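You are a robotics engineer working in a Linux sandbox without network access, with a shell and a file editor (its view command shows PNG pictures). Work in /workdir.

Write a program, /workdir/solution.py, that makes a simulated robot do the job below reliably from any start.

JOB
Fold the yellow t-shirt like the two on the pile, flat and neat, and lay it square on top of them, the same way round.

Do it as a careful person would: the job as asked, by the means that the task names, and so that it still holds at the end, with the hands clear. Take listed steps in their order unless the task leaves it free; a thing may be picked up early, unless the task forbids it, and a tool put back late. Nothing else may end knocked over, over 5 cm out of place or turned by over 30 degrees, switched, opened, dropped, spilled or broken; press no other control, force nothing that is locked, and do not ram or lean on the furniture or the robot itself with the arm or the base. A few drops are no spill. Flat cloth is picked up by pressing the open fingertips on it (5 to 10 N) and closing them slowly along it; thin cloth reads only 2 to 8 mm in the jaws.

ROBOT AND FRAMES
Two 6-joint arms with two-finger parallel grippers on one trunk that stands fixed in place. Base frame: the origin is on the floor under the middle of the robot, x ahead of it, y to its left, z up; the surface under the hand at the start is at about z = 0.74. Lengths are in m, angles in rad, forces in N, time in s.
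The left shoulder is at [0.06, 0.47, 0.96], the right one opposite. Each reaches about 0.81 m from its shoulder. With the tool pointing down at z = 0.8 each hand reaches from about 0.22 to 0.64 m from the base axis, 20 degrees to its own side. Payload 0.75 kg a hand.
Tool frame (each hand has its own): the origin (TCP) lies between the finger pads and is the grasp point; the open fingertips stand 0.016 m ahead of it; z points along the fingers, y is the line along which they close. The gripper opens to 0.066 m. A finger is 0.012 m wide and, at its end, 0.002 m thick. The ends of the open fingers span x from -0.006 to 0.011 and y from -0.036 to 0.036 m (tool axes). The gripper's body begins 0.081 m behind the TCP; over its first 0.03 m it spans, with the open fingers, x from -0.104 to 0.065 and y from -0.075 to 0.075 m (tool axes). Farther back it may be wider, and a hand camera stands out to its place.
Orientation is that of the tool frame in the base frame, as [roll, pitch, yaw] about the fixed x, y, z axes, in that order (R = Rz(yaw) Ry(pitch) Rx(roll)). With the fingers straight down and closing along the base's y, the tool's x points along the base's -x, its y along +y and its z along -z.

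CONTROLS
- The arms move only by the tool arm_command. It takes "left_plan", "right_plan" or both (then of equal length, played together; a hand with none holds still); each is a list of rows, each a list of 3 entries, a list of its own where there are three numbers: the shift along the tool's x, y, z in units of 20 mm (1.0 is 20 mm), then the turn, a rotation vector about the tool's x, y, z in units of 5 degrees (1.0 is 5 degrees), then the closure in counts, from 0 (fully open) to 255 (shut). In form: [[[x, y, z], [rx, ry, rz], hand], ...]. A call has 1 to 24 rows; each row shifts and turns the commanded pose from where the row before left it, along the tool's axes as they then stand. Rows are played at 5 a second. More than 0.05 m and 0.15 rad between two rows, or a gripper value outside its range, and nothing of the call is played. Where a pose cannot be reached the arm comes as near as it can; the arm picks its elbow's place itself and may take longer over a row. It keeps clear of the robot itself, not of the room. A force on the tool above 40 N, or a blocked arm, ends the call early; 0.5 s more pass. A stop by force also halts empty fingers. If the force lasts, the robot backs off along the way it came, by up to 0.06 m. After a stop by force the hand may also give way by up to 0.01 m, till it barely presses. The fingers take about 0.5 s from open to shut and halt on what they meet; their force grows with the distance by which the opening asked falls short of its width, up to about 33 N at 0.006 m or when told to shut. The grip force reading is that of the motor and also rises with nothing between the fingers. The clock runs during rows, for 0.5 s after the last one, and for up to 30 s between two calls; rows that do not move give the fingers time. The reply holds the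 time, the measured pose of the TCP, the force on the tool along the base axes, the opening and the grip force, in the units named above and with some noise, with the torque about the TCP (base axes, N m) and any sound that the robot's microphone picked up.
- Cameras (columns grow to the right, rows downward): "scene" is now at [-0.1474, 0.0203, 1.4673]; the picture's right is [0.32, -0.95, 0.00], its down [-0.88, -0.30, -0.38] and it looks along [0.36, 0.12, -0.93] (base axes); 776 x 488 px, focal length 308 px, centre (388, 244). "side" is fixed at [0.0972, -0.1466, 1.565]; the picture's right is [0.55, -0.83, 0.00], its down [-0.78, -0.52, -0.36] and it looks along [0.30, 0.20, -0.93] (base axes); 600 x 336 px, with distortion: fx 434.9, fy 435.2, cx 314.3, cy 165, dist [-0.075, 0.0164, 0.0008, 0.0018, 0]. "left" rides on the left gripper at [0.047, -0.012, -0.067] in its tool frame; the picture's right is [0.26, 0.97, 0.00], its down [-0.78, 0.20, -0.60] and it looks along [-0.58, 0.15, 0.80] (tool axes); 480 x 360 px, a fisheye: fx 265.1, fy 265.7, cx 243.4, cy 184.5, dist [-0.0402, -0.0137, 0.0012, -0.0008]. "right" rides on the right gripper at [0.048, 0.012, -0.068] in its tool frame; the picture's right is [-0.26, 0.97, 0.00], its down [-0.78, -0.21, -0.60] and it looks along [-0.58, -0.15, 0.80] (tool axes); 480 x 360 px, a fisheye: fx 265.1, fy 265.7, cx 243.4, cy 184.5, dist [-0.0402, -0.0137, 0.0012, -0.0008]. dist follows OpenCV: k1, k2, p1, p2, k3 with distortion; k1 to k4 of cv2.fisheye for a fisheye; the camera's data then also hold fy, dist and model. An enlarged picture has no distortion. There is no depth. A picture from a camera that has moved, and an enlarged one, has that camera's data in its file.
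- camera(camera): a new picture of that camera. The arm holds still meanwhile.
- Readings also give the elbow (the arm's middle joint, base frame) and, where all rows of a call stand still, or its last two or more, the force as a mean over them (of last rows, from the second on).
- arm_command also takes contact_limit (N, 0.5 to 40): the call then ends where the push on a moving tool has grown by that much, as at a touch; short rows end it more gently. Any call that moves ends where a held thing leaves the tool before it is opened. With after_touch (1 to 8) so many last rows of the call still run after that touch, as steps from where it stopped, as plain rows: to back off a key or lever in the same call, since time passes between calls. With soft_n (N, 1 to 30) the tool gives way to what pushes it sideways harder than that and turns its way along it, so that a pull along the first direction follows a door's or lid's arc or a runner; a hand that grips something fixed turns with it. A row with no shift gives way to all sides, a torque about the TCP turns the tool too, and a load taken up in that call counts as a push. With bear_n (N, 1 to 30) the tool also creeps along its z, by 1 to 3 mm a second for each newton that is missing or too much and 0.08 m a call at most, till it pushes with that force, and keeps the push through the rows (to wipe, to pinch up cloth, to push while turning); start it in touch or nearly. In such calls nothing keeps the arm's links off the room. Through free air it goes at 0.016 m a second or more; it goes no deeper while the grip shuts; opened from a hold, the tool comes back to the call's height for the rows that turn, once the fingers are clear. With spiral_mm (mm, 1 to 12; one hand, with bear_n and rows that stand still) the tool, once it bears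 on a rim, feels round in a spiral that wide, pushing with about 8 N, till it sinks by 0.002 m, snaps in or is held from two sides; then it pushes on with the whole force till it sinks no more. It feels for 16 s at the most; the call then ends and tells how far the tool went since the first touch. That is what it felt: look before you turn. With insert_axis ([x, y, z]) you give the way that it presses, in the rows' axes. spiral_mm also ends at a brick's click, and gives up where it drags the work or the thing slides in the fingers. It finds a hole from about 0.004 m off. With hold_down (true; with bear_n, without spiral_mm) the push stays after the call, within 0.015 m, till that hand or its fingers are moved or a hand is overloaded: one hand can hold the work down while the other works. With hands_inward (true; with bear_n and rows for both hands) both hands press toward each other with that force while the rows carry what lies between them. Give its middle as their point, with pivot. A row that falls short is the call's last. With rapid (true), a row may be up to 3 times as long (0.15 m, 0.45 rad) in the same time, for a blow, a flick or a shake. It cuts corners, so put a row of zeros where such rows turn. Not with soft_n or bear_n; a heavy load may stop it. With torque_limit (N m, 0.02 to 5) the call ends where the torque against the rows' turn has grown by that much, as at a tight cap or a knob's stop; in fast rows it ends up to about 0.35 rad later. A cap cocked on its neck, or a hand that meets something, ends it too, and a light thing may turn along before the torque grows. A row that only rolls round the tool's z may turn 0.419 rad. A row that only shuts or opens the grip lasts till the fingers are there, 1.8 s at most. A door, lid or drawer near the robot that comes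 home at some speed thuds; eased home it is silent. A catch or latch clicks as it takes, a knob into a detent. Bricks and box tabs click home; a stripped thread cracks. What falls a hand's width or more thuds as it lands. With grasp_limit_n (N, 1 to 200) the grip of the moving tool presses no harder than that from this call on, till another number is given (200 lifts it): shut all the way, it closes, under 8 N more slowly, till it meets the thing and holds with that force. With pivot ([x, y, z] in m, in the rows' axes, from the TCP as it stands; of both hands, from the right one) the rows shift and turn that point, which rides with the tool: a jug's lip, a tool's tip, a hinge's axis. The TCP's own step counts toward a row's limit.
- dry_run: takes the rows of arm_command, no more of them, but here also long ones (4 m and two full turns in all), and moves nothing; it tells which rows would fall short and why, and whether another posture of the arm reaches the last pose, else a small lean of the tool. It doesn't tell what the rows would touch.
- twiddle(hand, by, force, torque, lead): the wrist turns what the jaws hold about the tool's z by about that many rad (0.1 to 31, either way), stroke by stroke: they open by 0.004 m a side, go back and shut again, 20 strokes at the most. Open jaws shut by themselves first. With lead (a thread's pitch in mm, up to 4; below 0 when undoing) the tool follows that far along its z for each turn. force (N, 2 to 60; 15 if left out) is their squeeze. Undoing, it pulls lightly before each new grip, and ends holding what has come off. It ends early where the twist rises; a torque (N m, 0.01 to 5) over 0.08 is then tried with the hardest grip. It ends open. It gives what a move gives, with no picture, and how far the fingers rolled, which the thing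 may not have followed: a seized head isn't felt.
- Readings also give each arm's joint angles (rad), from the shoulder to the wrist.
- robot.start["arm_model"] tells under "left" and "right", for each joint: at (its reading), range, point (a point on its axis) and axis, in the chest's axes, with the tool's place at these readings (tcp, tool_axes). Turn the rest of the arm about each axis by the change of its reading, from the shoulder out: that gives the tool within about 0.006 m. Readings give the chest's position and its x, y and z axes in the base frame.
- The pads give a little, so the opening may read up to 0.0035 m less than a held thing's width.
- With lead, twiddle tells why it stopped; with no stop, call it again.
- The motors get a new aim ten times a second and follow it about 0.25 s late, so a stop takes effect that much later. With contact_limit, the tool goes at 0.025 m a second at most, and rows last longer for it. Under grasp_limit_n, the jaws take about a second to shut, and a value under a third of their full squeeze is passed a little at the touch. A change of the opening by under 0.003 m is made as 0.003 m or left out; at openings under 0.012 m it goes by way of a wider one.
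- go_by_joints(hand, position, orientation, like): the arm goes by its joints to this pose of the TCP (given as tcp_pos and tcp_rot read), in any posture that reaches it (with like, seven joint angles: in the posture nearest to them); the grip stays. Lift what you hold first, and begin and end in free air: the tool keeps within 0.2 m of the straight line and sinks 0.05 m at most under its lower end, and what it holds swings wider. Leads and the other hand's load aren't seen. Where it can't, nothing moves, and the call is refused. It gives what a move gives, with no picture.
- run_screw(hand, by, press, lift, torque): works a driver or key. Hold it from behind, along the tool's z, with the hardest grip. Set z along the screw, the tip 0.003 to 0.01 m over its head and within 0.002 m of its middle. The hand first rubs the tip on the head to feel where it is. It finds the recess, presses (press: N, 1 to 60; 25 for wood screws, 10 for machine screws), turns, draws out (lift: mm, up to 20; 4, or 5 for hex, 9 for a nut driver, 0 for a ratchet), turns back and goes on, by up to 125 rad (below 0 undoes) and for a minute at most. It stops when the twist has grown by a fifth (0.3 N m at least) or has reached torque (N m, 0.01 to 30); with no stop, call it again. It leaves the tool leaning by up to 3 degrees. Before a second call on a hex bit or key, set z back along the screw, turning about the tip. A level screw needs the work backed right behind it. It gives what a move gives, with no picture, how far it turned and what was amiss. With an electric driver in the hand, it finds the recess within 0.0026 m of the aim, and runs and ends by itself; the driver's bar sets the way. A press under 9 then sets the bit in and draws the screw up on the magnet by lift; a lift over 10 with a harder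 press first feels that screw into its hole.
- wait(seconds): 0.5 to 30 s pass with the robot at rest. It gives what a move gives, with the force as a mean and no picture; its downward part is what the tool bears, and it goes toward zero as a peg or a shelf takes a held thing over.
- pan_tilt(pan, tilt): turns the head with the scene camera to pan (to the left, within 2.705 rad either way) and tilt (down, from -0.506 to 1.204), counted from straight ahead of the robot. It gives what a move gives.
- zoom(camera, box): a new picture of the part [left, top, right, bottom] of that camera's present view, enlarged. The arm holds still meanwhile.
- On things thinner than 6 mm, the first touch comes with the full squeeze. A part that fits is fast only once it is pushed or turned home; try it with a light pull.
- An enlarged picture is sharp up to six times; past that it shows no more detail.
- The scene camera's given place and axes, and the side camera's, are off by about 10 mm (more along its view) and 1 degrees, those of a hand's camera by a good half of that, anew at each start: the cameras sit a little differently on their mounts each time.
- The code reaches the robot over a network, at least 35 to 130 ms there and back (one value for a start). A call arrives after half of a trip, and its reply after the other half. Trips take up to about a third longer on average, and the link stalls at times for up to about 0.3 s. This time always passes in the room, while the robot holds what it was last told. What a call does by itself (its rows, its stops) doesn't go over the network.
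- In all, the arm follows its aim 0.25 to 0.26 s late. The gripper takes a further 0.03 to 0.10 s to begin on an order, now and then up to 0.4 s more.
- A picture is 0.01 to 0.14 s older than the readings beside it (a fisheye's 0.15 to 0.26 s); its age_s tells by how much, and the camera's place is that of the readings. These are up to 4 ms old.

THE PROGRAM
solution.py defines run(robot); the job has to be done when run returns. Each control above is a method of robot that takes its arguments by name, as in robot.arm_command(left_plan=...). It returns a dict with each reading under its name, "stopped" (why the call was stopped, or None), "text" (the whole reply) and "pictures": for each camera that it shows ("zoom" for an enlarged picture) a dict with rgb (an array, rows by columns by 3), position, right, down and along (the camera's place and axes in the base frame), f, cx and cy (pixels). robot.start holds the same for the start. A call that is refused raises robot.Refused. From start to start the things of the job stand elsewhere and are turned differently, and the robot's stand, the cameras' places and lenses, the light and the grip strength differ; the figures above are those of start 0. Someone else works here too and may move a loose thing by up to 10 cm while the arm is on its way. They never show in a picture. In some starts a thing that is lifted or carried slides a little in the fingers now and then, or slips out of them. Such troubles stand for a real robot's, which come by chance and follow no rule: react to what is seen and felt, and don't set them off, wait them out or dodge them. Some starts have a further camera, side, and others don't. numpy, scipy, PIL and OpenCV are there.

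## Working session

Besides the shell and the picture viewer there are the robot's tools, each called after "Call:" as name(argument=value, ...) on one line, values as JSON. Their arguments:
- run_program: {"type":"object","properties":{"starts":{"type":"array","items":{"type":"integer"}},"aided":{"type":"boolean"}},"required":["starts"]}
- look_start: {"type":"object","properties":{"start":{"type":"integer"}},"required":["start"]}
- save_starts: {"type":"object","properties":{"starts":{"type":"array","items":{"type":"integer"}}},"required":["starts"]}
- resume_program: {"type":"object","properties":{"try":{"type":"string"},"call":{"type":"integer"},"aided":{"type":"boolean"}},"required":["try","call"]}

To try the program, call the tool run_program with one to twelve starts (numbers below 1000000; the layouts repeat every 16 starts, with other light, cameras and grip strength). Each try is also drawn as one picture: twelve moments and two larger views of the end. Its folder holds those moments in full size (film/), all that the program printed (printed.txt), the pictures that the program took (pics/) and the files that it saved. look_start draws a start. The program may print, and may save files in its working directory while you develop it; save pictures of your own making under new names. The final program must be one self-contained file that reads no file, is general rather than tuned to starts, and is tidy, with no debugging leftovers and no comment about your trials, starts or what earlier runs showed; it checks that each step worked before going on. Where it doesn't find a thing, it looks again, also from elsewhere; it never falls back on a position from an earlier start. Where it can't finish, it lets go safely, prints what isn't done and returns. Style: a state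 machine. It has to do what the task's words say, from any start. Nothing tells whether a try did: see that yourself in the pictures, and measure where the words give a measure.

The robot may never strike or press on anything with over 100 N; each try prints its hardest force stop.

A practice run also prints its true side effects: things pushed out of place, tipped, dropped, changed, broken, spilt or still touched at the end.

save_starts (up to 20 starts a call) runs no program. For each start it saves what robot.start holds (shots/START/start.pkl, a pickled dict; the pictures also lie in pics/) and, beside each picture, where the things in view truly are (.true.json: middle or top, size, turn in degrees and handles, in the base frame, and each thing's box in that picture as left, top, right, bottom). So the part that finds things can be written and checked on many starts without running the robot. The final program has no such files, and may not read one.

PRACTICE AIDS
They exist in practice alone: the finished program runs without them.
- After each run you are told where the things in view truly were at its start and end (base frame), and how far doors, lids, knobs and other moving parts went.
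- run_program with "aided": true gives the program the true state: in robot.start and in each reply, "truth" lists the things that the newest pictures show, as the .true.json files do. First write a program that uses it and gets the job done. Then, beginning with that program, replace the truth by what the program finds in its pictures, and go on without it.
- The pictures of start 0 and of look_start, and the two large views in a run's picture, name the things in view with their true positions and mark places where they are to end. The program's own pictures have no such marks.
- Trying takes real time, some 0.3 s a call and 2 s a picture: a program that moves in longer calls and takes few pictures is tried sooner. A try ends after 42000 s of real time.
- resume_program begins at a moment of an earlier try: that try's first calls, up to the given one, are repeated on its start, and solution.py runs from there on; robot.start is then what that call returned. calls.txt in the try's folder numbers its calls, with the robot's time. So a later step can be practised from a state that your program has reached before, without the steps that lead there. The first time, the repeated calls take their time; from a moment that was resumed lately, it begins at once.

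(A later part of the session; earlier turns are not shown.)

```bash
cd /workdir/dev; sed -n 248,425p src/f_machine.py
```

```text
        self.arms.move({hand: [Waypoint(beside(frame, 0.04, 0.007)), pushed, pushed]}, 0.08)
        self.arms.move({hand: [Waypoint(beside(goal, 0.04, 0.025)), Waypoint(beside(goal, 0.05, 0.11)),
                               Waypoint(beside(goal, 0.05, 0.2), halfway)]})
        self.pile.frame = goal

    # ------------------------------------------------------------ states: opening the shirt

    def survey(self):
        """Finds the table, then sets the camera right by where it sees the fingertips."""
        pan, tilt = next(self.head_poses)
        self.robot.pan_tilt(pan=pan, tilt=tilt)
        self.park(opening=0.0)
        self.overview = self.robot.camera(camera="scene")["pictures"]["scene"]
        self.correction = np.zeros(6)
        wide = self.zoom_on_table()
        plan = Plan(wide, [0.5, 0.0], 0.65, 0.004, 0.0)
        pile = find_pile(wide, [0.5, 0.0], 0.65, 0.003)
        if not pile:
            raise NotFound("the pile is not in view")
        table = find_table(plan, pile.frame.origin)
        room = plan.cell * ndimage.distance_transform_edt(plan.fill(table) & (yellow_mask(plan) + blue_mask(plan) == 0))
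        sightings = []
        for x, half in ((0.52, 0.11), (0.36, 0.13), (0.45, 0.09), (0.3, 0.1)):
            sightings += self.sight_fingertips(wide, lambda xy: plan.read(room, xy), x, half)
            solution = solve_camera(sightings)
            if solution:
                self.correction, offsets = solution
                self.arms.shift_readings(offsets)
                corners = wide.pixel([at(corner, 0.0) for corner in table])
                self.table = View(wide.picture, self.correction).place(corners, 0.0)
                return self.lookout
        raise NotFound("the fingertips were not seen clearly")

    def assess(self):
        """Sees whether the shirt lies open and face up, with its hem and collar free."""
        self.see_pile(self.look())
        hem = self.shirt.match(HEM_PATTERN)
        log(f"   hem {hem.score:.2f} area {self.shirt.area:.3f} print", self.shirt.shows_print, "frame", hem.frame.origin, hem.frame.v)  #D
        self.frame = hem.frame if hem.score > 0.7 and self.shirt.area > 0.048 else None
        if self.frame:
            collar = self.shirt.collar(hem.frame)
            log(f"   collar {collar.score:.4f} at", hem.frame.local(collar.frame.origin), collar.frame.v)  #D
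            self.collar, self.open_sides = collar.frame, SIDES
            if self.held_pleat and hem.frame.local(collar.frame.origin)[1] > DEEP_PLEAT:
                self.held_pleat = False
                return self.hang_by_hem
            if collar.score > 0.005 and self.shirt.shows_print and self.shirt.area > 0.06:
                return self.hang_by_crease
        return self.choose_opening

    def choose_opening(self):
        """Chooses where to take a shirt that does not lie open."""
        self.openings += 1
        if not has_room(self.table, self.pile):
            raise GiveUp("the hands reach too little of the table to fold the shirt beside the pile")
        if self.openings > MOST_OPENINGS:
            raise GiveUp("the shirt could not be spread flat, so it is not folded")
        self.ends = self.shirt.sleeve_ends(self.frame)
        if self.frame and not (self.ends and self.shirt.shows_print):
            return self.hang_by_hem
        if not self.ends and self.was_drawn_out:
            self.ends = self.shirt.neighbouring_corners(next(self.choices))
        elif not self.ends:
            self.ends = self.shirt.limb_ends()
        self.was_drawn_out = False
        return self.hang_by_ends if self.ends else self.open_heap

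    def open_heap(self):
        """Takes the shirt by its two far ends; of the nearer one, which is seen better, it takes less."""
        grips = [end_grip(end, out, depth) for (end, out), depth in zip(self.shirt.far_ends(), (0.01, 0.015))]
        self.pinch(self.for_both(grips))
        return self.spread

    def hang_by_ends(self):
        """Takes the shirt by the ends of its sleeves, or by two other corners that lie free."""
        self.pinch(self.for_both([edge_grip(end, self.shirt.way_out(end), 0.022) for end in self.ends]))
        return self.spread

    def spread(self):
        """Draws the hands apart in the air; where the shirt is taut too soon, slack lets it fall open."""
        self.spot = opening_spot(self.table, self.pile, SLEEVE_SPAN)
        log("   spot", self.spot.origin, self.spot.v)  #D
        self.span = np.clip(self.arms.span(), 0.24, SLEEVE_SPAN)
        self.lift(0.13)
        for _ in range(3):
            self.carry([(-0.25, 0.3), (-0.25, 0.34)])
            while self.span < SLEEVE_SPAN and self.arms.span() > self.span - 0.02:
                self.span = min(self.span + (0.03 if self.arms.span() > self.span - 0.01 else 0.015), SLEEVE_SPAN)
                self.carry([(-0.25, 0.34)])
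            keep(self.zoom_on(self.spot.world([0, -0.25]), 0.25, 0.25).rgb, "hang"); log("   span", self.arms.span(), self.span)  #D
            self.check_hold()
            if self.arms.span() > SLEEVE_SPAN - 0.025:
                return self.lay_open
            self.span = 0.24
            self.carry([(-0.25, 0.4), (-0.2, 0.33), (-0.25, 0.4)])
        return self.recover

    def lay_open(self):
        """Lays the hanging shirt on its back, its collar away from the robot."""
        self.carry(LAY_OPEN)
        self.let_go({"left": self.spot.u, "right": -self.spot.u})
        self.was_drawn_out = True
        return self.assess

    def hang_by_hem(self):
        """Hangs the shirt from the corners of its hem, so that its top unfolds, and lays it down again."""
        frame, grips = self.frame, []
        for side in SIDES:
            place = frame.world([side * HEM_GRIP, self.shirt.end_edge(frame, 1, side * HEM_GRIP) - 0.03])
            grips.append(crease_grip(place, frame.v, -side * frame.u, 0.9))
        self.pinch(self.for_both(grips))
        self.spot, self.span = hem_spot(self.table, self.pile), self.arms.span() + 0.004
        log("   spot", self.spot.origin, self.spot.v, self.span)  #D
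        self.lift(0.1)
        self.carry([(0.2, 0.3), (0.12, 0.42)])
        keep(self.zoom_on(self.spot.world([0, 0.15]), 0.25, 0.25).rgb, "hang")  #D
        self.check_hold()
        self.carry([(-0.02, 0.41), (-0.02, 0.38), (0.035, 0.33), (LENGTH - 0.05, 0.04), (LENGTH - 0.02, 0.015)])
        self.let_go({hand: self.spot.v for hand in HANDS})
        return self.assess

    # ------------------------------------------------------------ states: folding the sides under

    def crease_grips(self, slack, side, collar_hand, hem_hand):
        grips = {}
        for hand, frame, end, station in ((collar_hand, self.collar, -1, 0.06),
                                          (hem_hand, self.frame, 1, LENGTH - 0.04)):
            u = side * np.clip(self.shirt.side_edge(frame, side, station, station)[0] - 0.014, 0.055, CREASE)
            place = frame.world([u, self.shirt.end_edge(frame, end, u) - end * 0.023])
            grips[hand] = crease_grip(place, -side * frame.u, -end * frame.v, slack)
        return grips

    def edge_grips(self, side, collar_hand, hem_hand):
        frame, grips = self.frame, {}
        for hand, end in ((collar_hand, -1), (hem_hand, 1)):
            v = self.shirt.end_edge(frame, end, side * 0.04) - end * 0.035
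            place = frame.world([side * (self.shirt.side_edge(frame, side, v, v)[0] - 0.025), v])
            grips[hand] = loose_grip(place, frame.v, -side * frame.u)
        return grips

    def take_lengthwise(self, sides, grips_for, spot_for):
        """Pinches both ends of the side that suits the hands best; tells whether there was a way to do so."""
        options = []
        for side, hands in itertools.product(sides, (HANDS, HANDS[::-1])):
            grips = grips_for(side, *hands)
            postures = choose_postures(grips, self.pile)
            if postures and (grips["left"].meet - grips["right"].meet)[1] > -0.1:
                spot, cost = spot_for(self.table, self.pile, side, *hands)
                log("   option", side, hands[0], f"{cost_of(postures.values()):.2f} {cost:.2f}", spot.origin, spot.v)  #D
                if spot.v @ self.frame.v > 0:
                    options.append((cost_of(postures.values()) + 10 * cost, side, grips, spot))
        if options:
            _, self.side, grips, self.spot = min(options, key=lambda option: option[0])
            self.pinch(grips)
            turn = Rotation.from_rotvec(UP * wrap(angle_of(self.spot.v) - angle_of(self.frame.v)))
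            self.rots = {hand: turn * self.arms.aim[hand].rot for hand in grips}
            self.lookout = self.assess
        return bool(options)

    def hang_by_crease(self):
        """Takes the shirt at both ends of the line along which one side is to be folded under."""
        for slack in (CREASE_SLACK, 1.0, 1.5):
            if self.take_lengthwise(self.open_sides, functools.partial(self.crease_grips, slack), strip_spot):
                return self.stretch_crease
        return self.choose_opening if self.open_sides == SIDES else self.assess

    def stretch_crease(self):
        """Draws the crease out just over the table, then lets the shirt hang from it and draws it taut."""
        self.lift(0.08)
        for span in np.linspace(max(self.arms.span(), CREASE_SPAN - 0.054), CREASE_SPAN, 4):
            self.span = span
            self.along_crease([(0.04, 0.08)])
            if self.arms.span() < span - 0.02 and self.openings < MOST_OPENINGS:
                return self.drop_crease
        self.along_crease([(0.04, 0.2), TUCK[0]])
        while self.arms.span() > self.span - 0.014 and self.span < LENGTH - 0.02:
            self.span += 0.014
            self.along_crease(TUCK[:1])
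```

```bash
cd /workdir/dev; cat src/e_plan.py; cat src/z_debug.py
```

```text
# ---------------------------------------------------------------- planning

# The hands' way as (v, height) when they lay the shirt open: its body goes down away from the robot,
# then they draw back, which turns the collar out from under it.
LAY_OPEN = [(-0.3, 0.31), (-0.23, 0.25), (0.05, 0.125), (0.03, 0.085), (-0.035, 0.02)]
# Their way as (u, height) when they hold a crease: out to the other crease, and back over what is laid.
TUCK = [(0.06, 0.33), (0.055, 0.295), (-0.094, 0.157), (-0.064, 0.117), (0.01, 0.05), (0.038, 0.032), (0.055, 0.02)]
TUCK_TURN = 4                                   # the first waypoint after the other crease has formed
TUCK_EXTRA = np.array([0.01, -0.002])           # how much more cloth lies between the creases at the collar and the hem
# Their way as (u, height) when they hold a strip's edge and lay its other side open.
UNFOLD = [(-0.2, 0.34), (-0.22, 0.3), (0.04, 0.045)]
# Their way as (v, height) over the pile's middle when they hold the strip by its fold.
STACK = [(-0.117, 0.223), (-0.117, 0.188), (-0.115, 0.163), (-0.091, 0.14), (0.035, 0.05), (0.06, 0.028)]
STACK_TOUCH = 2                                 # the first waypoint at which the shirt touches the pile
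RIDGE = 0.065                                   # the v of the ridge that these grips leave
CREASE_SPAN, CREASE_MIDDLE = 0.325, 0.208       # distance and middle (v) of the two grips on a crease
CREASE_SLACK, FOLD_SLACK = 0.5, 0.3
PILE_ROOM = 0.04                                # that a grip needs beside the pile

# The fingers come down width apart along across, with their middle lead beyond the point meet on
# which they shut. The hand may turn by slack from that; roll lowers the finger on the across side.
# Where they then hold less than least, they try again one step farther into the cloth.
Grip = namedtuple("Grip", "meet across width lead slack roll step least pitch", defaults=(ANY_CLOTH, 0.3))
Posture = namedtuple("Posture", "cost place rot")


def edge_grip(edge, out, depth):
    """One finger stays on the cloth while the other sweeps the edge up against it."""
    width = depth + 0.018
    return Grip(edge - out * depth, out, width, width / 2, 0.9, 0.1, -0.005 * out)


def end_grip(end, out, depth):
    """The fingers come down on both sides of something that sticks out, leaning away from the folds behind it."""
    return Grip(end - out * depth, left_of(out), 0.03 + depth, 0.006, 0.9, 0.0, -0.007 * out, pitch=0.55)


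def crease_grip(middle, across, inward, slack):
    """Both fingers come down on the cloth and gather a ridge of its front and back."""
    return Grip(middle, across, 0.042, 0.006, slack, 0.0, 0.002 * inward, TWO_LAYERS)


def loose_grip(middle, along, inward):
    """Both fingers come down on the cloth and gather it, whichever way suits the hand."""
    return Grip(middle, along, 0.042, 0.0, 1.3, 0.0, 0.003 * inward, TWO_LAYERS)


def fold_grip(middle, along, inward):
    """Both fingers come down on the strip and gather a ridge across it, with the side that is tucked under."""
    return Grip(middle, along, 0.058, 0.006, FOLD_SLACK, 0.0, 0.004 * inward, FOUR_LAYERS)


def postures_for(hand, grip, pile):
    """The postures in which a hand can make a grip, best first."""
    turn, flip, pitch = (a.ravel() for a in np.meshgrid(
        np.linspace(-grip.slack, grip.slack, 9), [-1, 1], np.arange(0.1, STEEPEST_PITCH + 0.01, 0.1)))
    across = angle_of(grip.across) + turn
    yaw = across + flip * np.pi / 2
    rot = Rotation.from_euler("ZYX", np.column_stack([yaw, np.pi - pitch, -flip * grip.roll]))
    place = grip.meet + grip.lead * heading(across).T
    tip = np.column_stack([place, np.full(len(place), TABLE_Z + grip.width / 2 * np.sin(grip.roll))])
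    margin = np.minimum(reach_margin(hand, tip, rot), reach_margin(hand, at(grip.meet, 0.0), rot))
    fingers = [[0, side * grip.width / 2, z] for side in SIDES for z in (0, -0.02)]
    hull = tip[:, None] + np.vstack([HAND_HULL, fingers]) @ rot.as_matrix().transpose(0, 2, 1)
    in_pile = np.minimum(depth_in(pile.corners(0.018), hull), TABLE_Z + PILE_HEIGHT + 0.012 - hull[..., 2])
    away = np.abs(wrap(yaw - azimuth(hand, grip.meet)))
    cost = (turn / grip.slack) ** 2 + 2 * (pitch - grip.pitch) ** 2 + 0.3 * away + 40 * np.maximum(0.02 - margin, 0)
    cost += 150 * np.maximum(in_pile.max(1), 0)
    clear = (in_pile.max(1) < 0.004) & (depth_in(pile.corners(), grip.meet) < -PILE_ROOM) & (depth_in_deck(hull) < 0)
    clear &= hull[:, :len(HAND_HULL), 2].min(1) > TABLE_Z + 0.008
    usable = np.flatnonzero((margin > 0.002) & clear & (away < 1.6))
    return [Posture(cost[i], place[i], rot[int(i)]) for i in usable[np.argsort(cost[usable])]]


def cost_of(postures):
    return sum(posture.cost for posture in postures)


def choose_postures(grips, pile):
    """The best postures for a grip by each hand that keep the arms apart; none where there are none."""
    options = [postures_for(hand, grip, pile) for hand, grip in grips.items()]
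    for room, choice in itertools.product((0.064, 0.055), sorted(itertools.product(*options), key=cost_of)):
        poses = {hand: (at(posture.place, 0.0), posture.rot) for hand, posture in zip(grips, choice)}
        if len(poses) == 1 or hands_gap(*poses.values()) > 0.012 and forearms_gap(poses) > room:
            return dict(zip(grips, choice))
    return {}


def sliding_shift(choices, outline, table, pile):
    """How to slide a shirt so that the hands can make one of these choices of grips; None where that does not help."""
    options = []
    for way, turn, grips in itertools.product((0.05, 0.08, 0.11, 0.15), np.radians(np.arange(0, 360, 30)), choices):
        shift = way * heading(turn)
        astray = max(-depth_in(table, outline + shift).min(), depth_in(pile.corners(0.02), outline + shift).max(), 0)
        tried = [[postures_for(hand, grip._replace(meet=grip.meet + share * shift), pile)[:1]
                  for hand, grip in grips.items()] for share in (0.6, 1.0)]
        if astray < 0.06 and all(tried[0] + tried[1]):
            options.append((cost_of(best for best, in tried[0]) + 5 * way + 40 * astray, shift, grips))
    for _, shift, grips in sorted(options, key=lambda option: option[0])[:12]:
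        if choose_postures({hand: grip._replace(meet=grip.meet + shift) for hand, grip in grips.items()}, pile):
            return shift
    return None


def sides_for(along):
    """For each hand, the side of a frame with this direction that lies toward it."""
    return dict(zip(HANDS, SIDES if along[0] > 0 else SIDES[::-1]))


class Spots:
    """Ways in which a frame could lie on the table, to be rated together."""

    def __init__(self, table, pile, origins, turns):
        self.table, self.pile, self.origin = table, pile, np.atleast_2d(origins)
        self.v = heading(np.atleast_1d(turns)).T
        self.sides = sides_for(self.v.mean(0))
        self.pile_shift = np.zeros(2)
        self.cost = 0.06 * np.abs(wrap(np.atleast_1d(turns), np.pi))

    @classmethod
    def everywhere(cls, table, pile, direction):
        turns = direction + np.radians(np.arange(-50, 51, 5))
        x, y, turn = (a.ravel() for a in np.meshgrid(np.arange(0.2, 0.75, 0.01), np.arange(-0.3, 0.4, 0.01), turns))
        return cls(table, pile, np.column_stack([x, y]), turn)

    def world(self, u, v):
        return self.origin + u * self.v[:, ::-1] * [-1, 1] + v * self.v

    def want(self, margin, enough, weight=1.0):
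        """A margin costs a little under enough, and much under zero."""
        self.cost += weight * (np.maximum(enough - margin, 0) + 10 * np.maximum(-margin, 0))

    def on_table(self, u, v, inside=0.0, weight=1.0):
        self.want(depth_in(self.table, self.world(u, v)) - inside, 0.02, weight)

    def off_pile(self, points):
        corners = self.pile.corners(0.015)
        corners = cv2.convexHull(np.float32(np.vstack([corners, corners + self.pile_shift])))[:, 0]
        self.want(-np.max([depth_in(corners, self.world(u, v)) for u, v in points], 0), 0.02, 2.0)

    def before_deck(self, u, v, room):
        self.want(self.world(u, v)[:, 0] - DECK_X - room, 0.02)

    def in_reach(self, hands, points, weight=1.0):
        """One of the hands is to reach all the points, each given as (u, v, height)."""
        margins = [[best_margin(hand, self.world(u, v), height) for u, v, height in points] for hand in hands]
        self.want(np.min(margins, 1).max(0) - 0.005, 0.04, weight)

    def pinch_margin(self, hand, u, v, turns, slack):
        """The reach to spare for a pinch in which the fingers point within slack of one of these turns from v."""
        way = self.world(u, v) - SHOULDER[hand][:2]
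        margins = []
        for turn, pitch in itertools.product(turns, (0.5, STEEPEST_PITCH)):
            yaw = angle_of(self.v.T) + turn
            yaw += np.clip(wrap(angle_of(way.T) - yaw), -slack, slack)
            wrist = way + WRIST[2] * np.sin(pitch) * heading(yaw).T
            height = TABLE_Z - WRIST[2] * np.cos(pitch) - SHOULDER[hand][2]
            margins.append(wrist_range(height) - np.linalg.norm(wrist, axis=1))
        return np.max(margins, 0) - 0.005

    def best(self):
        index = self.cost.argmin()
        return Frame(self.origin[index], self.v[index])


def laying_margin(frame):
    """The reach that the hands have to spare when they lay the shirt on a pile with this frame."""
    return min(best_margin(hand, frame.world([side * 0.06, v]), PILE_HEIGHT + height) - 0.004
               for hand, side in sides_for(frame.v).items() for v, height in STACK)


def fetching_shift(table, pile):
    """The shortest slide, about along its cross axis, that brings the pile well within the reach of both hands."""
    if laying_margin(pile.frame) > 0.004:
        return np.zeros(2)
    slides = sorted(itertools.product(np.arange(-0.3, 0.3, 0.005), (0.0, -0.25, 0.25)),
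                    key=lambda slide: abs(slide[0]) + 0.1 * abs(slide[1]))
    for enough, (way, slant) in itertools.product((0.03, 0.01, 0.0, -0.01, -0.02), slides):
        shift = way * heading(angle_of(pile.frame.u) + slant)
        on_table = depth_in(table, pile.corners() + shift).min() > -0.02
        if on_table and laying_margin(Frame(pile.frame.origin + shift, pile.frame.v)) > enough:
            return shift
    raise GiveUp("the pile cannot be slid to where both hands reach it, so the shirt is not on it")


def strip_spot(table, pile, side, collar_hand, hem_hand):
    """Where the shirt is to lie with its sides tucked under, its collar away from the robot."""
    spots = Spots.everywhere(table, pile, np.pi)
    spots.pile_shift = fetching_shift(table, pile)
    for edge in SIDES:
        spots.on_table(edge * (CREASE + 0.02), 0.0, 0.005)
        spots.on_table(edge * CREASE, LENGTH, -0.01)
        spots.off_pile([(edge * (CREASE + 0.04), v) for v in np.linspace(0.0, LENGTH, 8)])
        spots.before_deck(edge * CREASE, LENGTH, 0.065)
    for hand, end in ((collar_hand, -1), (hem_hand, 1)):
        v = CREASE_MIDDLE + end * (CREASE_SPAN / 2 + 0.015)
        spots.in_reach([hand], [(side * u, v, height) for u, height in TUCK])
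    for hand, edge in spots.sides.items():
        spots.want(spots.pinch_margin(hand, edge * 0.06, HALF_LENGTH, [-edge * np.pi / 2], FOLD_SLACK), 0.03)
        spots.off_pile([(edge * (CREASE + 0.06), HALF_LENGTH)])
    return spots.best(), spots.cost.min()


def has_room(table, pile):
    """Whether the hands reach enough of the table beside the pile to fold the shirt there."""
    return any(strip_spot(table, pile, side, *hands)[1] < 0.5 for side in SIDES for hands in (HANDS, HANDS[::-1]))


def unfolding_spot(table, pile, side, collar_hand, hem_hand):
    """Where a strip is to lie when it is laid down from one edge, so that its other side lies open."""
    spots = Spots.everywhere(table, pile, np.pi)
    for u, v in ((CREASE, 0.0), (CREASE, LENGTH - 0.02), (-HALF_WIDTH, 0.04), (-HALF_WIDTH, LENGTH - 0.02)):
        spots.on_table(side * u, v)
    spots.off_pile([(-side * SLEEVE_END[0], SLEEVE_END[1])]
                   + [(side * u, v) for u in (CREASE + 0.03, -HALF_WIDTH) for v in np.linspace(0.0, LENGTH, 8)])
    spots.before_deck(-side * CREASE, LENGTH, 0.115)
    for hand, end in ((collar_hand, -1), (hem_hand, 1)):
        v = CREASE_MIDDLE + end * CREASE_SPAN / 2
        spots.in_reach([hand], [(side * u, v, height) for u, height in UNFOLD], 0.5)
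        spots.want(spots.pinch_margin(hand, -side * CREASE, v, [np.pi], CREASE_SLACK) - 0.01, 0.05, 0.7)
    return spots.best(), spots.cost.min()


def hem_spot(table, pile):
    """Where the shirt is to lie, its collar away from the robot, when it is laid down from its hem."""
    spots = Spots.everywhere(table, pile, np.pi)
    for hand, side in spots.sides.items():
        spots.on_table(side * SHOULDER_END[0], SHOULDER_END[1], 0.01)
        spots.on_table(side * HALF_WIDTH, LENGTH, 0.015)
        spots.off_pile([(side * SLEEVE_END[0], SLEEVE_END[1])]
                       + [(side * u, v) for u in (0.05, HALF_WIDTH) for v in np.linspace(0.05, LENGTH, 7)])
        spots.before_deck(side * CREASE, 0.0, 0.06)
        spots.before_deck(side * HALF_WIDTH, LENGTH, 0.07)
        spots.in_reach([hand], [(side * HEM_GRIP, 0.0, 0.39), (side * HEM_GRIP, LENGTH - 0.025, 0.015)])
    return spots.best()


def opening_spot(table, pile, span):
    """Where two hands, span apart, are to end when they lay the shirt away from the robot.

    From there they are to reach one of its creases, the hand on the pile's side at the hem.
    """
    spots = Spots.everywhere(table, pile, 0.0)
    pile_side = np.sign(pile.frame.origin[1])
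    spots.cost += np.abs(spots.origin - [0.53, -0.1 * pile_side]) @ [0.3, 0.1]
    for hand, side in spots.sides.items():
        spots.on_table(side * span / 2, 0.0, -0.015)
        spots.on_table(side * HALF_WIDTH, -0.24, 0.0, 0.3)
        spots.off_pile([(side * (span / 2 + 0.035), v) for v in (-0.05, 0.0)]
                       + [(side * u, v) for u in (0.05, HALF_WIDTH) for v in np.linspace(-0.26, 0.03, 6)])
        spots.before_deck(side * HALF_WIDTH, -0.29, 0.02)
        spots.in_reach([hand], [(side * span / 2, 0.0, 0.02), (side * span / 2, -0.31, 0.3)])
    margins = [[spots.pinch_margin(hand, crease * CREASE, -0.17 if side == pile_side else 0.07, [0.0], CREASE_SLACK)
                for hand, side in spots.sides.items()] for crease in SIDES]
    spots.want(np.min(margins, 1).max(0) - 0.01, 0.05, 0.7)
    return spots.best()
import time as _time, os as _os, pickle as _pickle
np.set_printoptions(precision=3, suppress=True, linewidth=200)
_t0 = _time.time(); _logf = open('log.txt', 'a'); _shots = []
def log(*a): print(*a, file=_logf, flush=True)
def log_move(arms, rows):
    r = arms.reading
    log(f"  . t={r['time_s']} real={_time.time()-_t0:.0f} n={len(rows)}", *[f"{h[0]}:{arms.measured(h).tip} lag{np.round(arms.lag(h)*1000).astype(int)} F{np.round(r[h+'_ft_force']).astype(int)} o={r[h+'_opening']*1000:.1f}" for h in rows[0]])
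def log_truth(reply, tag=''):
    t = [x for x in reply.get('truth') or [] if 'own_corners' in x]
    if 'PILES' in globals(): log('   piles', [(x['name'][:8], x['centre'], x.get('yaw')) for x in reply.get('truth') or [] if 'own_corners' not in x])
    if t: log('   truth', tag, t[0]['own_corners'], t[0]['neck'], 'open', t[0]['lies_open'], 'top', t[0]['top_z'], 'corners', [c[:2] for c in t[0]['corners']])
    b = [x for x in reply.get('truth') or [] if 'blue' in x['name']]
    if t and b and np.linalg.norm(np.subtract(t[0]['centre'], b[0]['centre'])) < 0.09:
        f = Frame(b[0]['centre'][:2], -heading(np.radians(b[0]['yaw'] + 90)))
        log('   TRUE on pile: corners', (1000 * f.local(t[0]['corners'])).round().tolist(), 'centre', (1000 * f.local(t[0]['centre'])).round(), 'neck', (1000 * f.local(t[0]['neck'])).round(), 'own', (1000 * f.local(t[0]['own_corners'])).round().tolist(), 'top', t[0]['top_z'], 'pile', b[0]['centre'], b[0]['yaw'])
def keep(rgb, tag='', S=390):
    im = np.ascontiguousarray(rgb[:, :, ::-1]); cv2.imwrite(f'v{len(_shots):02d}_{tag.split(" ")[0]}.jpg', im); k = min(S/im.shape[1], S/im.shape[0])
    im = cv2.resize(im, None, fx=k, fy=k, interpolation=cv2.INTER_AREA)[:S, :S]
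    o = np.zeros((S, S, 3), np.uint8); o[:im.shape[0], :im.shape[1]] = im
    cv2.putText(o, f"{len(_shots)} {tag}", (3, 14), 0, .48, (255, 0, 0), 2); _shots.append(o)
    t = _shots + [o*0]*(-len(_shots) % 4)
    cv2.imwrite('mont0.jpg', np.vstack([np.hstack(t[i:i+4]) for i in range(0, len(t), 4)]))
def dump(name, obj): _pickle.dump(obj, open(name + '.pkl', 'wb'))
def start_no():
    import re; return int(re.search(r'start(\d+)', _os.getcwd()).group(1))
class Counted:
    def __init__(s, r, n=0): s.r = r; s.start = r.start; s.n = n; s.last = r.start; s.Refused = getattr(r, 'Refused', Exception)
    def __getattr__(s, k):
        def f(**kw):
            out = getattr(s.r, k)(**kw); s.n += 1; s.last = out; return out
        return f
def show(m, tag=None):
    P = m.shirt.plan; im = P.rgb.copy()
    if m.pile: cv2.polylines(im, [np.round(P.pixel(m.pile.corners())).astype(np.int32)], True, (255, 0, 0), 1)
    keep(im, tag or m.state_name); log_truth(m.robot.last, 'look')
def checkpoint(m, state):
    m.state_name = state.__name__; n = getattr(m.robot, 'n', 0)
    log(f"STATE {state.__name__} call={n} t={m.arms.reading['time_s']} real={_time.time()-_t0:.0f}")
    def plain(x):
        if isinstance(x, Waypoint): return ('Waypoint', tuple(x))
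        if isinstance(x, (Frame, Box, Shirt, Plan, View, Arms)): return (type(x).__name__, {k: plain(v) for k, v in vars(x).items() if k not in ('robot', 'xy')})
        if isinstance(x, dict): return {k: plain(v) for k, v in x.items()}
        return x
    dump(f'ck{n:03d}', {k: plain(v.__name__ if k == 'lookout' else v) for k, v in vars(m).items() if k not in ('robot', 'head_poses', 'choices', 'first')})
def restore(m, path):
    def rich(x):
        if isinstance(x, tuple) and len(x) == 2 and isinstance(x[0], str):
            if x[0] == 'Waypoint': return Waypoint(*x[1])
            o = object.__new__(globals()[x[0]]); vars(o).update(rich(x[1]))
            if x[0] == 'Plan':
                st = (o.count - np.arange(2*o.count))*o.cell; o.xy = np.stack(np.meshgrid(o.centre[0]+st, o.centre[1]+st, indexing='ij'), -1)
            return o
        if isinstance(x, dict): return {k: rich(v) for k, v in x.items()}
        return x
    vars(m).update(rich(_pickle.load(open(path, 'rb')))); m.arms.robot = m.robot
    if isinstance(getattr(m, 'lookout', 0), str): m.lookout = getattr(m, m.lookout)
    return getattr(m, m.state_name, None)

class Still:
    """answers moves with the present reading, to rebuild the commanded pose after a resume"""
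    def __init__(s, r): s.r = r
    def arm_command(s, **k): return s.r
def resumed(robot, run, n, ck=None):
    c = Counted(robot, n); m = Folder(c) if 'left_tcp_pos' in robot.start else None
    if m is None: c.start = c.wait(seconds=.5); m = Folder(c)
    reading = c.start; state = restore(m, f'/workdir/runs/{run}/ck{(n if ck is None else ck):03d}.pkl'); m.arms.reading = reading
    return m, state
def go(m, state, stop=(), limit=60):
    global checkpoint
    plain, t0 = checkpoint, m.arms.reading['time_s']
    def checkpoint(m, state):
        plain(m, state)
        if state.__name__ in stop or m.arms.reading['time_s'] > t0 + limit: raise KeyboardInterrupt
    m.first = state
    try: m.run()
    except KeyboardInterrupt: pass
    except Exception:
        import traceback; log(traceback.format_exc())

def log_packet(m):
    f = m.pile.frame; S = m.shirt
    log("   packet edges L", (1000 * S.side_edge(f, -1, -0.07, 0.07)[::2]).round(), "R", (1000 * S.side_edge(f, 1, -0.07, 0.07)[::2]).round(), "ends", [[round(1000 * S.end_edge(f, e, u)) for u in (-.06, 0, .06)] for e in (-1, 1)], "print", (1000 * f.local(S.print_centre)).round())
def variant():
    k = int(open('/workdir/tmp/cnt').read()); open('/workdir/tmp/cnt', 'w').write(str(k + 1)); log('VARIANT', k); return k

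def hand_views(m, grips):
    if 'HAND_VIEWS' not in globals(): return
    out = {h: (m.robot.camera(camera=h)['pictures'][h], tuple(m.arms.measured(h)), m.arms.offset[h]) for h in grips}
    dump(f'hv{m.robot.n:03d}', dict(views=out, outline=m.shirt.outline, state=m.state_name))
```

```bash
cd /workdir/dev; cat src/a_base.py
```

```text
"""Spread a crumpled t-shirt, fold it like the shirts on the pile and lay it on top of them.

The shirt is hung from two far ends till it falls open, and laid face up. Both hands then take it
along one of its two long creases and lay it down in a zigzag, which tucks both sides and sleeves
under. This strip is lifted by its middle, so that it hangs folded in half, and laid on the pile.
A pile that not both hands can reach is slid nearer first, and back at the end. Each step starts
from a new picture, and each result is measured before the next step begins.
"""
import contextlib
import functools
import itertools
from collections import namedtuple

import cv2
import numpy as np
from scipy import ndimage
from scipy.optimize import least_squares
from scipy.spatial import cKDTree
from scipy.spatial.transform import Rotation
from scipy.stats import siegelslopes

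HANDS = ("left", "right")
UP = np.array([0.0, 0.0, 1.0])
TABLE_Z = 0.74
PILE_HEIGHT, PACKET_HEIGHT = 0.04, 0.032     # of the two shirts on the pile, and of a freshly folded one

# The robot.
SHOULDER = {"left": np.array([0.06, 0.47, 0.96]), "right": np.array([0.06, -0.47, 0.96])}
UPPER_ARM, FOREARM = 0.3058, 0.300
LOWEST_UPPER_ARM = np.radians(9.7)
FINGERTIP = np.array([0.002, 0.0, 0.016])       # from the TCP, tool axes
WRIST = np.array([-0.002, 0.0, -0.2157])        # from the fingertip, tool axes
FULL_OPENING = 0.066
ANY_CLOTH, TWO_LAYERS, FOUR_LAYERS = 0.0006, 0.0025, 0.0052  # the least openings at which shut fingers hold so much
DECK_X, DECK_Z = 0.175, 0.84                    # front edge and top of the robot's own deck
STEEPEST_PITCH = 0.8
FARTHEST_ROLLS = (2.0, 2.85)                    # of the forearm and of the hand
FASTEST_BEND = 0.22                             # of an elbow in one row; faster, the shoulder lags and the hand dips
# Outer points of a hand, from the fingertip in tool axes.
HAND_HULL = np.array([[x, y * side, z] for side in (-1, 1) for x, y, z in (
    (0.018, 0.030, -0.040), (-0.018, 0.030, -0.040), (0.030, 0.045, -0.070), (-0.030, 0.045, -0.070),
    (0.035, 0.075, -0.097), (-0.035, 0.075, -0.097), (0.063, 0.020, -0.076), (0.040, 0.075, -0.130),
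    (-0.080, 0.025, -0.100), (-0.125, 0.025, -0.105), (-0.125, 0.025, -0.150), (-0.045, 0.040, -0.216),
    (0.045, 0.040, -0.216))])


class StepFailed(Exception):
    """A step did not work; the state machine lets go and looks again."""


class NotFound(StepFailed):
    """Something is not in view; the state machine looks again from another pose of the head."""


class OutOfReach(StepFailed):
    """The hands can make none of these choices of grips; the state machine slides the shirt to where they can."""

    def __init__(self, *choices):
        super().__init__("the shirt lies out of reach")
        self.choices = choices


class GiveUp(Exception):
    """Trying again would not help; the state machine ends, and this tells what is not done."""


# ---------------------------------------------------------------- geometry

def unit(v):
    v = np.asarray(v, float)
    return v / np.linalg.norm(v)


def heading(angle):
    return np.array([np.cos(angle), np.sin(angle)])


def angle_of(v):
    return np.arctan2(v[1], v[0])


def left_of(v):
    return np.array([-v[1], v[0]])


def wrap(angle, period=2 * np.pi):
    return (angle + period / 2) % period - period / 2


def at(xy, height):
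    """The point that lies so high over a place on the table."""
    return np.array([xy[0], xy[1], TABLE_Z + height])


def depth_in(polygon, points):
    """How far points lie inside a convex polygon (below zero: outside)."""
    edges = np.roll(polygon, -1, axis=0) - polygon
    normals = np.stack([-edges[:, 1], edges[:, 0]], 1) / np.linalg.norm(edges, axis=1)[:, None]
    if (polygon.mean(0) - polygon[0]) @ normals[0] < 0:
        normals = -normals
    return (np.asarray(points)[..., :2] @ normals.T - (polygon * normals).sum(1)).min(-1)


class Frame:
    """Axes on the table: v runs from a garment's collar toward its hem, u across it."""

    def __init__(self, origin, along):
        self.origin = np.asarray(origin, float)
        self.v = unit(along)
        self.u = left_of(self.v)

    def world(self, uv):
        return self.origin + np.asarray(uv, float) @ np.array([self.u, self.v])

    def local(self, xy):
        return (np.asarray(xy)[..., :2] - self.origin) @ np.array([self.u, self.v]).T


# ---------------------------------------------------------------- reach

def tool_rotation(yaw, pitch=0.0):
    """Fingers down, closing across the heading yaw, and pitched to point along that heading."""
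    return Rotation.from_euler("ZY", [yaw, np.pi - pitch])


def azimuth(hand, point):
    return angle_of(np.asarray(point)[:2] - SHOULDER[hand][:2])


def nearer_hand(xy):
    return HANDS[int(xy[1] < 0)]


def wrist_range(height):
    """How far from the shoulder's axis the wrist gets at a height over the shoulder."""
    straight = np.sqrt(np.maximum((UPPER_ARM + FOREARM - 0.005) ** 2 - height ** 2, 0))
    drop = np.maximum(UPPER_ARM * np.sin(LOWEST_UPPER_ARM) - height, 0)
    bent = UPPER_ARM * np.cos(LOWEST_UPPER_ARM) + np.sqrt(np.maximum(FOREARM ** 2 - drop ** 2, 0))
    return np.minimum(straight, bent)


def reach_margin(hand, tip, rot):
    wrist = tip + rot.apply(WRIST) - SHOULDER[hand]
    return wrist_range(wrist[..., 2]) - np.hypot(wrist[..., 0], wrist[..., 1])


def elbow_bend(hand, tip, rot):
    way = np.linalg.norm(tip + rot.apply(WRIST) - SHOULDER[hand])
    return 2 * np.arccos(min(way / (UPPER_ARM + FOREARM), 1.0))


def longest_tilt(height):
    """The tool's tilt that reaches farthest with the hand still clear of the table."""
    return np.interp(height, [0.0, 0.02, 0.06, 0.25], [STEEPEST_PITCH, 0.9, 1.1, 1.5])


def best_margin(hand, xy, height):
    """The reach to spare at places over the table when the tool tilts as far as it may."""
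    tilt = longest_tilt(height)
    wrist_height = TABLE_Z + height - WRIST[2] * np.cos(tilt) - SHOULDER[hand][2]
    limit = wrist_range(wrist_height) - WRIST[2] * np.sin(tilt)
    return limit - np.linalg.norm(np.asarray(xy) - SHOULDER[hand][:2], axis=-1)


def within_reach(hand, tip):
    """A point that lies a little beyond a hand's reach, drawn in toward its shoulder."""
    missing = np.clip(0.003 - best_margin(hand, tip[:2], tip[2] - TABLE_Z), 0.0, 0.03)
    return tip - np.r_[missing * heading(azimuth(hand, tip)), 0.0]


def leaned(hand, tip, rot):
    """The orientation nearest to rot in which the hand reaches tip."""
    if reach_margin(hand, tip, rot) >= 0:
        return rot
    tilt = longest_tilt(tip[2] - TABLE_Z)
    goal = np.r_[heading(azimuth(hand, tip)) * np.sin(tilt), -np.cos(tilt)]
    fingers = rot.apply(UP)
    turn = unit(np.cross(fingers, goal) + 1e-9) * np.arccos(np.clip(fingers @ goal, -1, 1))
    options = Rotation.from_rotvec(np.linspace(0, 1, 41)[:, None] * turn) * rot
    reached = np.flatnonzero(reach_margin(hand, tip, options) >= 0)
    if not len(reached):
        raise StepFailed(f"the {hand} hand cannot reach {np.round(tip, 3)}")
    return options[int(reached[0])]


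def swung(hand, tip, rot):
    """The least turn of rot about the vertical with which the hand reaches tip, or comes nearest to it."""
    turn = wrap(azimuth(hand, tip) - angle_of(rot.apply(UP)))
    options = Rotation.from_rotvec(np.linspace(0, turn, 41)[:, None] * UP) * rot
    return options[int(np.minimum(reach_margin(hand, tip, options), 0.002).argmax())]


def forearm_points(hand, tip, rot):
    """Points on the forearm's axis, from the wrist to the elbow, which stands upward."""
    wrist = tip + rot.apply(WRIST)
    way = wrist - SHOULDER[hand]
    along = (UPPER_ARM ** 2 - FOREARM ** 2 + way @ way) / (2 * np.linalg.norm(way))
    rise = np.sqrt(max(UPPER_ARM ** 2 - along ** 2, 0))
    elbow = SHOULDER[hand] + along * unit(way) + rise * unit(UP - way * way[2] / (way @ way))
    return np.linspace(wrist, elbow, 16)


def untwisted(hand, tip, rot):
    """rot, turned toward straight down as far as the two rolling joints of the wrist need to keep off their ends."""
    fingers = rot.apply(UP)
    turn = unit(np.cross(fingers, -UP) + 1e-9) * np.arccos(np.clip(-fingers[2], -1, 1))
    for share in np.linspace(0, 1, 31):
        option = Rotation.from_rotvec(share * turn) * rot
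        wrist, *_, elbow = forearm_points(hand, tip, option)
        along, beside = unit(wrist - elbow), np.r_[left_of(heading(azimuth(hand, wrist))), 0.0]
        bend = np.array([np.cross(beside, along), beside, along]) @ option.as_matrix()
        if abs(angle_of(bend[:, 2])) < FARTHEST_ROLLS[0] and abs(angle_of(-bend[2])) < FARTHEST_ROLLS[1]:
            return option
    return rot


def hand_points(tip, rot):
    return tip + rot.apply(HAND_HULL)


def depth_in_deck(points):
    return np.minimum(DECK_X + 0.018 - points[..., 0], DECK_Z + 0.015 - points[..., 2]).max(-1)


def feasible(hand, tip, rot):
    """The orientation nearest to rot in which the hand reaches tip and leans clear of the robot's deck."""
    for lean in np.arange(0, 1.1, 0.03):
        option = leaned(hand, tip, untwisted(hand, tip, Rotation.from_rotvec([0, lean, 0]) * rot))
        if depth_in_deck(hand_points(tip, option)) < 0:
            return option
    raise StepFailed(f"the {hand} hand would touch the robot's deck")


def hands_gap(first, second):
    """The free distance between two hands, each given as (tip, rot), along the line between them."""
    a, b = hand_points(*first), hand_points(*second)
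    line = unit((b.mean(0) - a.mean(0)) * [1, 1, 0])
    return (b @ line).min() - (a @ line).max()


def forearms_gap(poses):
    """How near a forearm's axis comes to the other hand; poses maps both hands to (tip, rot)."""
    return min(cKDTree(forearm_points(one, *poses[one])).query(hand_points(*poses[other]))[0].min()
               for one, other in (HANDS, HANDS[::-1]))


# ---------------------------------------------------------------- arms

Waypoint = namedtuple("Waypoint", "tip rot opening", defaults=(None, None, None))


class Arms:
    """Moves both hands through fingertip waypoints and keeps track of what they were told."""

    def __init__(self, robot):
        self.robot = robot
        self.reading = robot.start
        self.offset = {hand: np.zeros(3) for hand in HANDS}
        self.aim = {hand: self.measured(hand) for hand in HANDS}

    def shift_readings(self, offsets):
        """Takes into account that the fingertips truly lie beside where they are read."""
        for hand, offset in offsets.items():
            self.offset[hand] = self.offset[hand] + np.r_[offset, 0.0]
            self.aim[hand] = self.aim[hand]._replace(tip=self.aim[hand].tip + np.r_[offset, 0.0])

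    def measured(self, hand):
        rot = Rotation.from_euler("xyz", self.reading[f"{hand}_tcp_rot"])
        tip = np.array(self.reading[f"{hand}_tcp_pos"]) + rot.apply(FINGERTIP) + self.offset[hand]
        return Waypoint(tip, rot, self.reading[f"{hand}_opening"])

    def lag(self, hand):
        return self.measured(hand).tip - self.aim[hand].tip

    def height(self, hand):
        return self.measured(hand).tip[2] - TABLE_Z

    def holds(self, hand, least=ANY_CLOTH):
        return self.aim[hand].opening < 0.001 and self.measured(hand).opening > least

    def bearing(self, hand):
        """The force with which a sinking hand bears on what is under it, beyond the friction in its joints."""
        return self.reading[f"{hand}_ft_force"][2] - 4.0

    def span(self):
        return np.linalg.norm(self.measured("left").tip - self.measured("right").tip)

    def is_twisted(self, hand):
        """Whether the forearm has rolled far round, as it does where the wrist passes through straight."""
        return abs(self.reading[f"{hand}_joint angles"][4]) > 1.3

    def go_by_joints(self, hand, goal):
        """Takes an empty hand to a waypoint in the arm's usual posture, whatever a stop has made of its aim."""
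        self.reading = self.robot.go_by_joints(
            hand=hand, position=(goal.tip - self.offset[hand] - goal.rot.apply(FINGERTIP)).tolist(),
            orientation=goal.rot.as_euler("xyz").tolist(), like=self.robot.start[f"{hand}_joint angles"])
        self.aim[hand] = goal._replace(opening=self.aim[hand].opening)
        log("   by joints", hand, self.lag(hand), self.reading["stopped"], self.reading[f"{hand}_joint angles"])  #D

    def move(self, routes, speed=0.24):
        """Routes maps hands to equally many waypoints; what a waypoint leaves out is kept."""
        last = {hand: self.aim[hand] for hand in routes}
        steps = []
        for targets in zip(*routes.values()):
            goal = {hand: Waypoint(*(old if new is None else new for old, new in zip(last[hand], target)))
                    for hand, target in zip(routes, targets)}
            steps += self._between(last, goal, speed * 0.2)
            last = goal
        last = {hand: self.aim[hand] for hand in routes}
        rows = []
        for step in steps:
            goal = {}
            for hand, (tip, rot, opening) in step.items():
                tip = within_reach(hand, tip - self.offset[hand])
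                goal[hand] = Waypoint(tip + self.offset[hand], feasible(hand, tip, rot), opening)
            bending = max(abs(elbow_bend(hand, *goal[hand][:2]) - elbow_bend(hand, *last[hand][:2])) for hand in goal)
            rows += self._between(last, goal, 0.0485, bending / FASTEST_BEND)
            last = goal
        for first in range(0, len(rows), 24):
            self._play(rows[first:first + 24])

    @staticmethod
    def _between(start, goal, longest, fewest=1):
        turns = {hand: (start[hand].rot.inv() * goal[hand].rot).as_rotvec() for hand in goal}
        count = max(fewest, 1)
        for hand, turn in turns.items():
            way = np.linalg.norm(goal[hand].tip - start[hand].tip)
            angle = np.linalg.norm(turn)
            count = max(count, (way + 0.016 * angle) / 0.0495, way / longest - 1e-6, angle / 0.147)
        count = int(np.ceil(count))
        return [{hand: Waypoint(start[hand].tip + (goal[hand].tip - start[hand].tip) * share,
                                start[hand].rot * Rotation.from_rotvec(turn * share), goal[hand].opening)
                 for hand, turn in turns.items()} for share in np.arange(1, count + 1) / count]

    def _play(self, rows):
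        plans = {}
        for hand in rows[0]:
            plan, old = [], self.aim[hand]
            for new in (row[hand] for row in rows):
                shift = new.tip - new.rot.apply(FINGERTIP) - old.tip + old.rot.apply(FINGERTIP)
                closure = np.clip(255 * (1 - new.opening / FULL_OPENING), 0, 255)
                plan.append([(old.rot.inv().apply(shift) / 0.02).tolist(),
                             ((old.rot.inv() * new.rot).as_rotvec() / np.radians(5)).tolist(), int(closure)])
                old = new
            plans[f"{hand}_plan"] = plan
        self.reading = self.robot.arm_command(**plans)
        self.aim.update(rows[-1])
        log_move(self, rows)  #D
        missing = max(np.linalg.norm(self.lag(hand)) for hand in rows[0])
        if self.reading["stopped"] or "short by" in self.reading["text"] or missing > 0.05:
            log("   TEXT", [l for l in self.reading["text"].splitlines() if not l.startswith(("left", "right_", "right j", "chest", "head")) or "reach" in l])  #D
            for hand in rows[0]:
                reached = self.measured(hand)
                opening = reached.opening if reached.opening > 0.009 else self.aim[hand].opening
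                self.aim[hand] = reached._replace(opening=opening)
            if self.reading["stopped"] or missing > 0.025:
                raise StepFailed(self.reading["stopped"] or "a hand fell short of its way")
```

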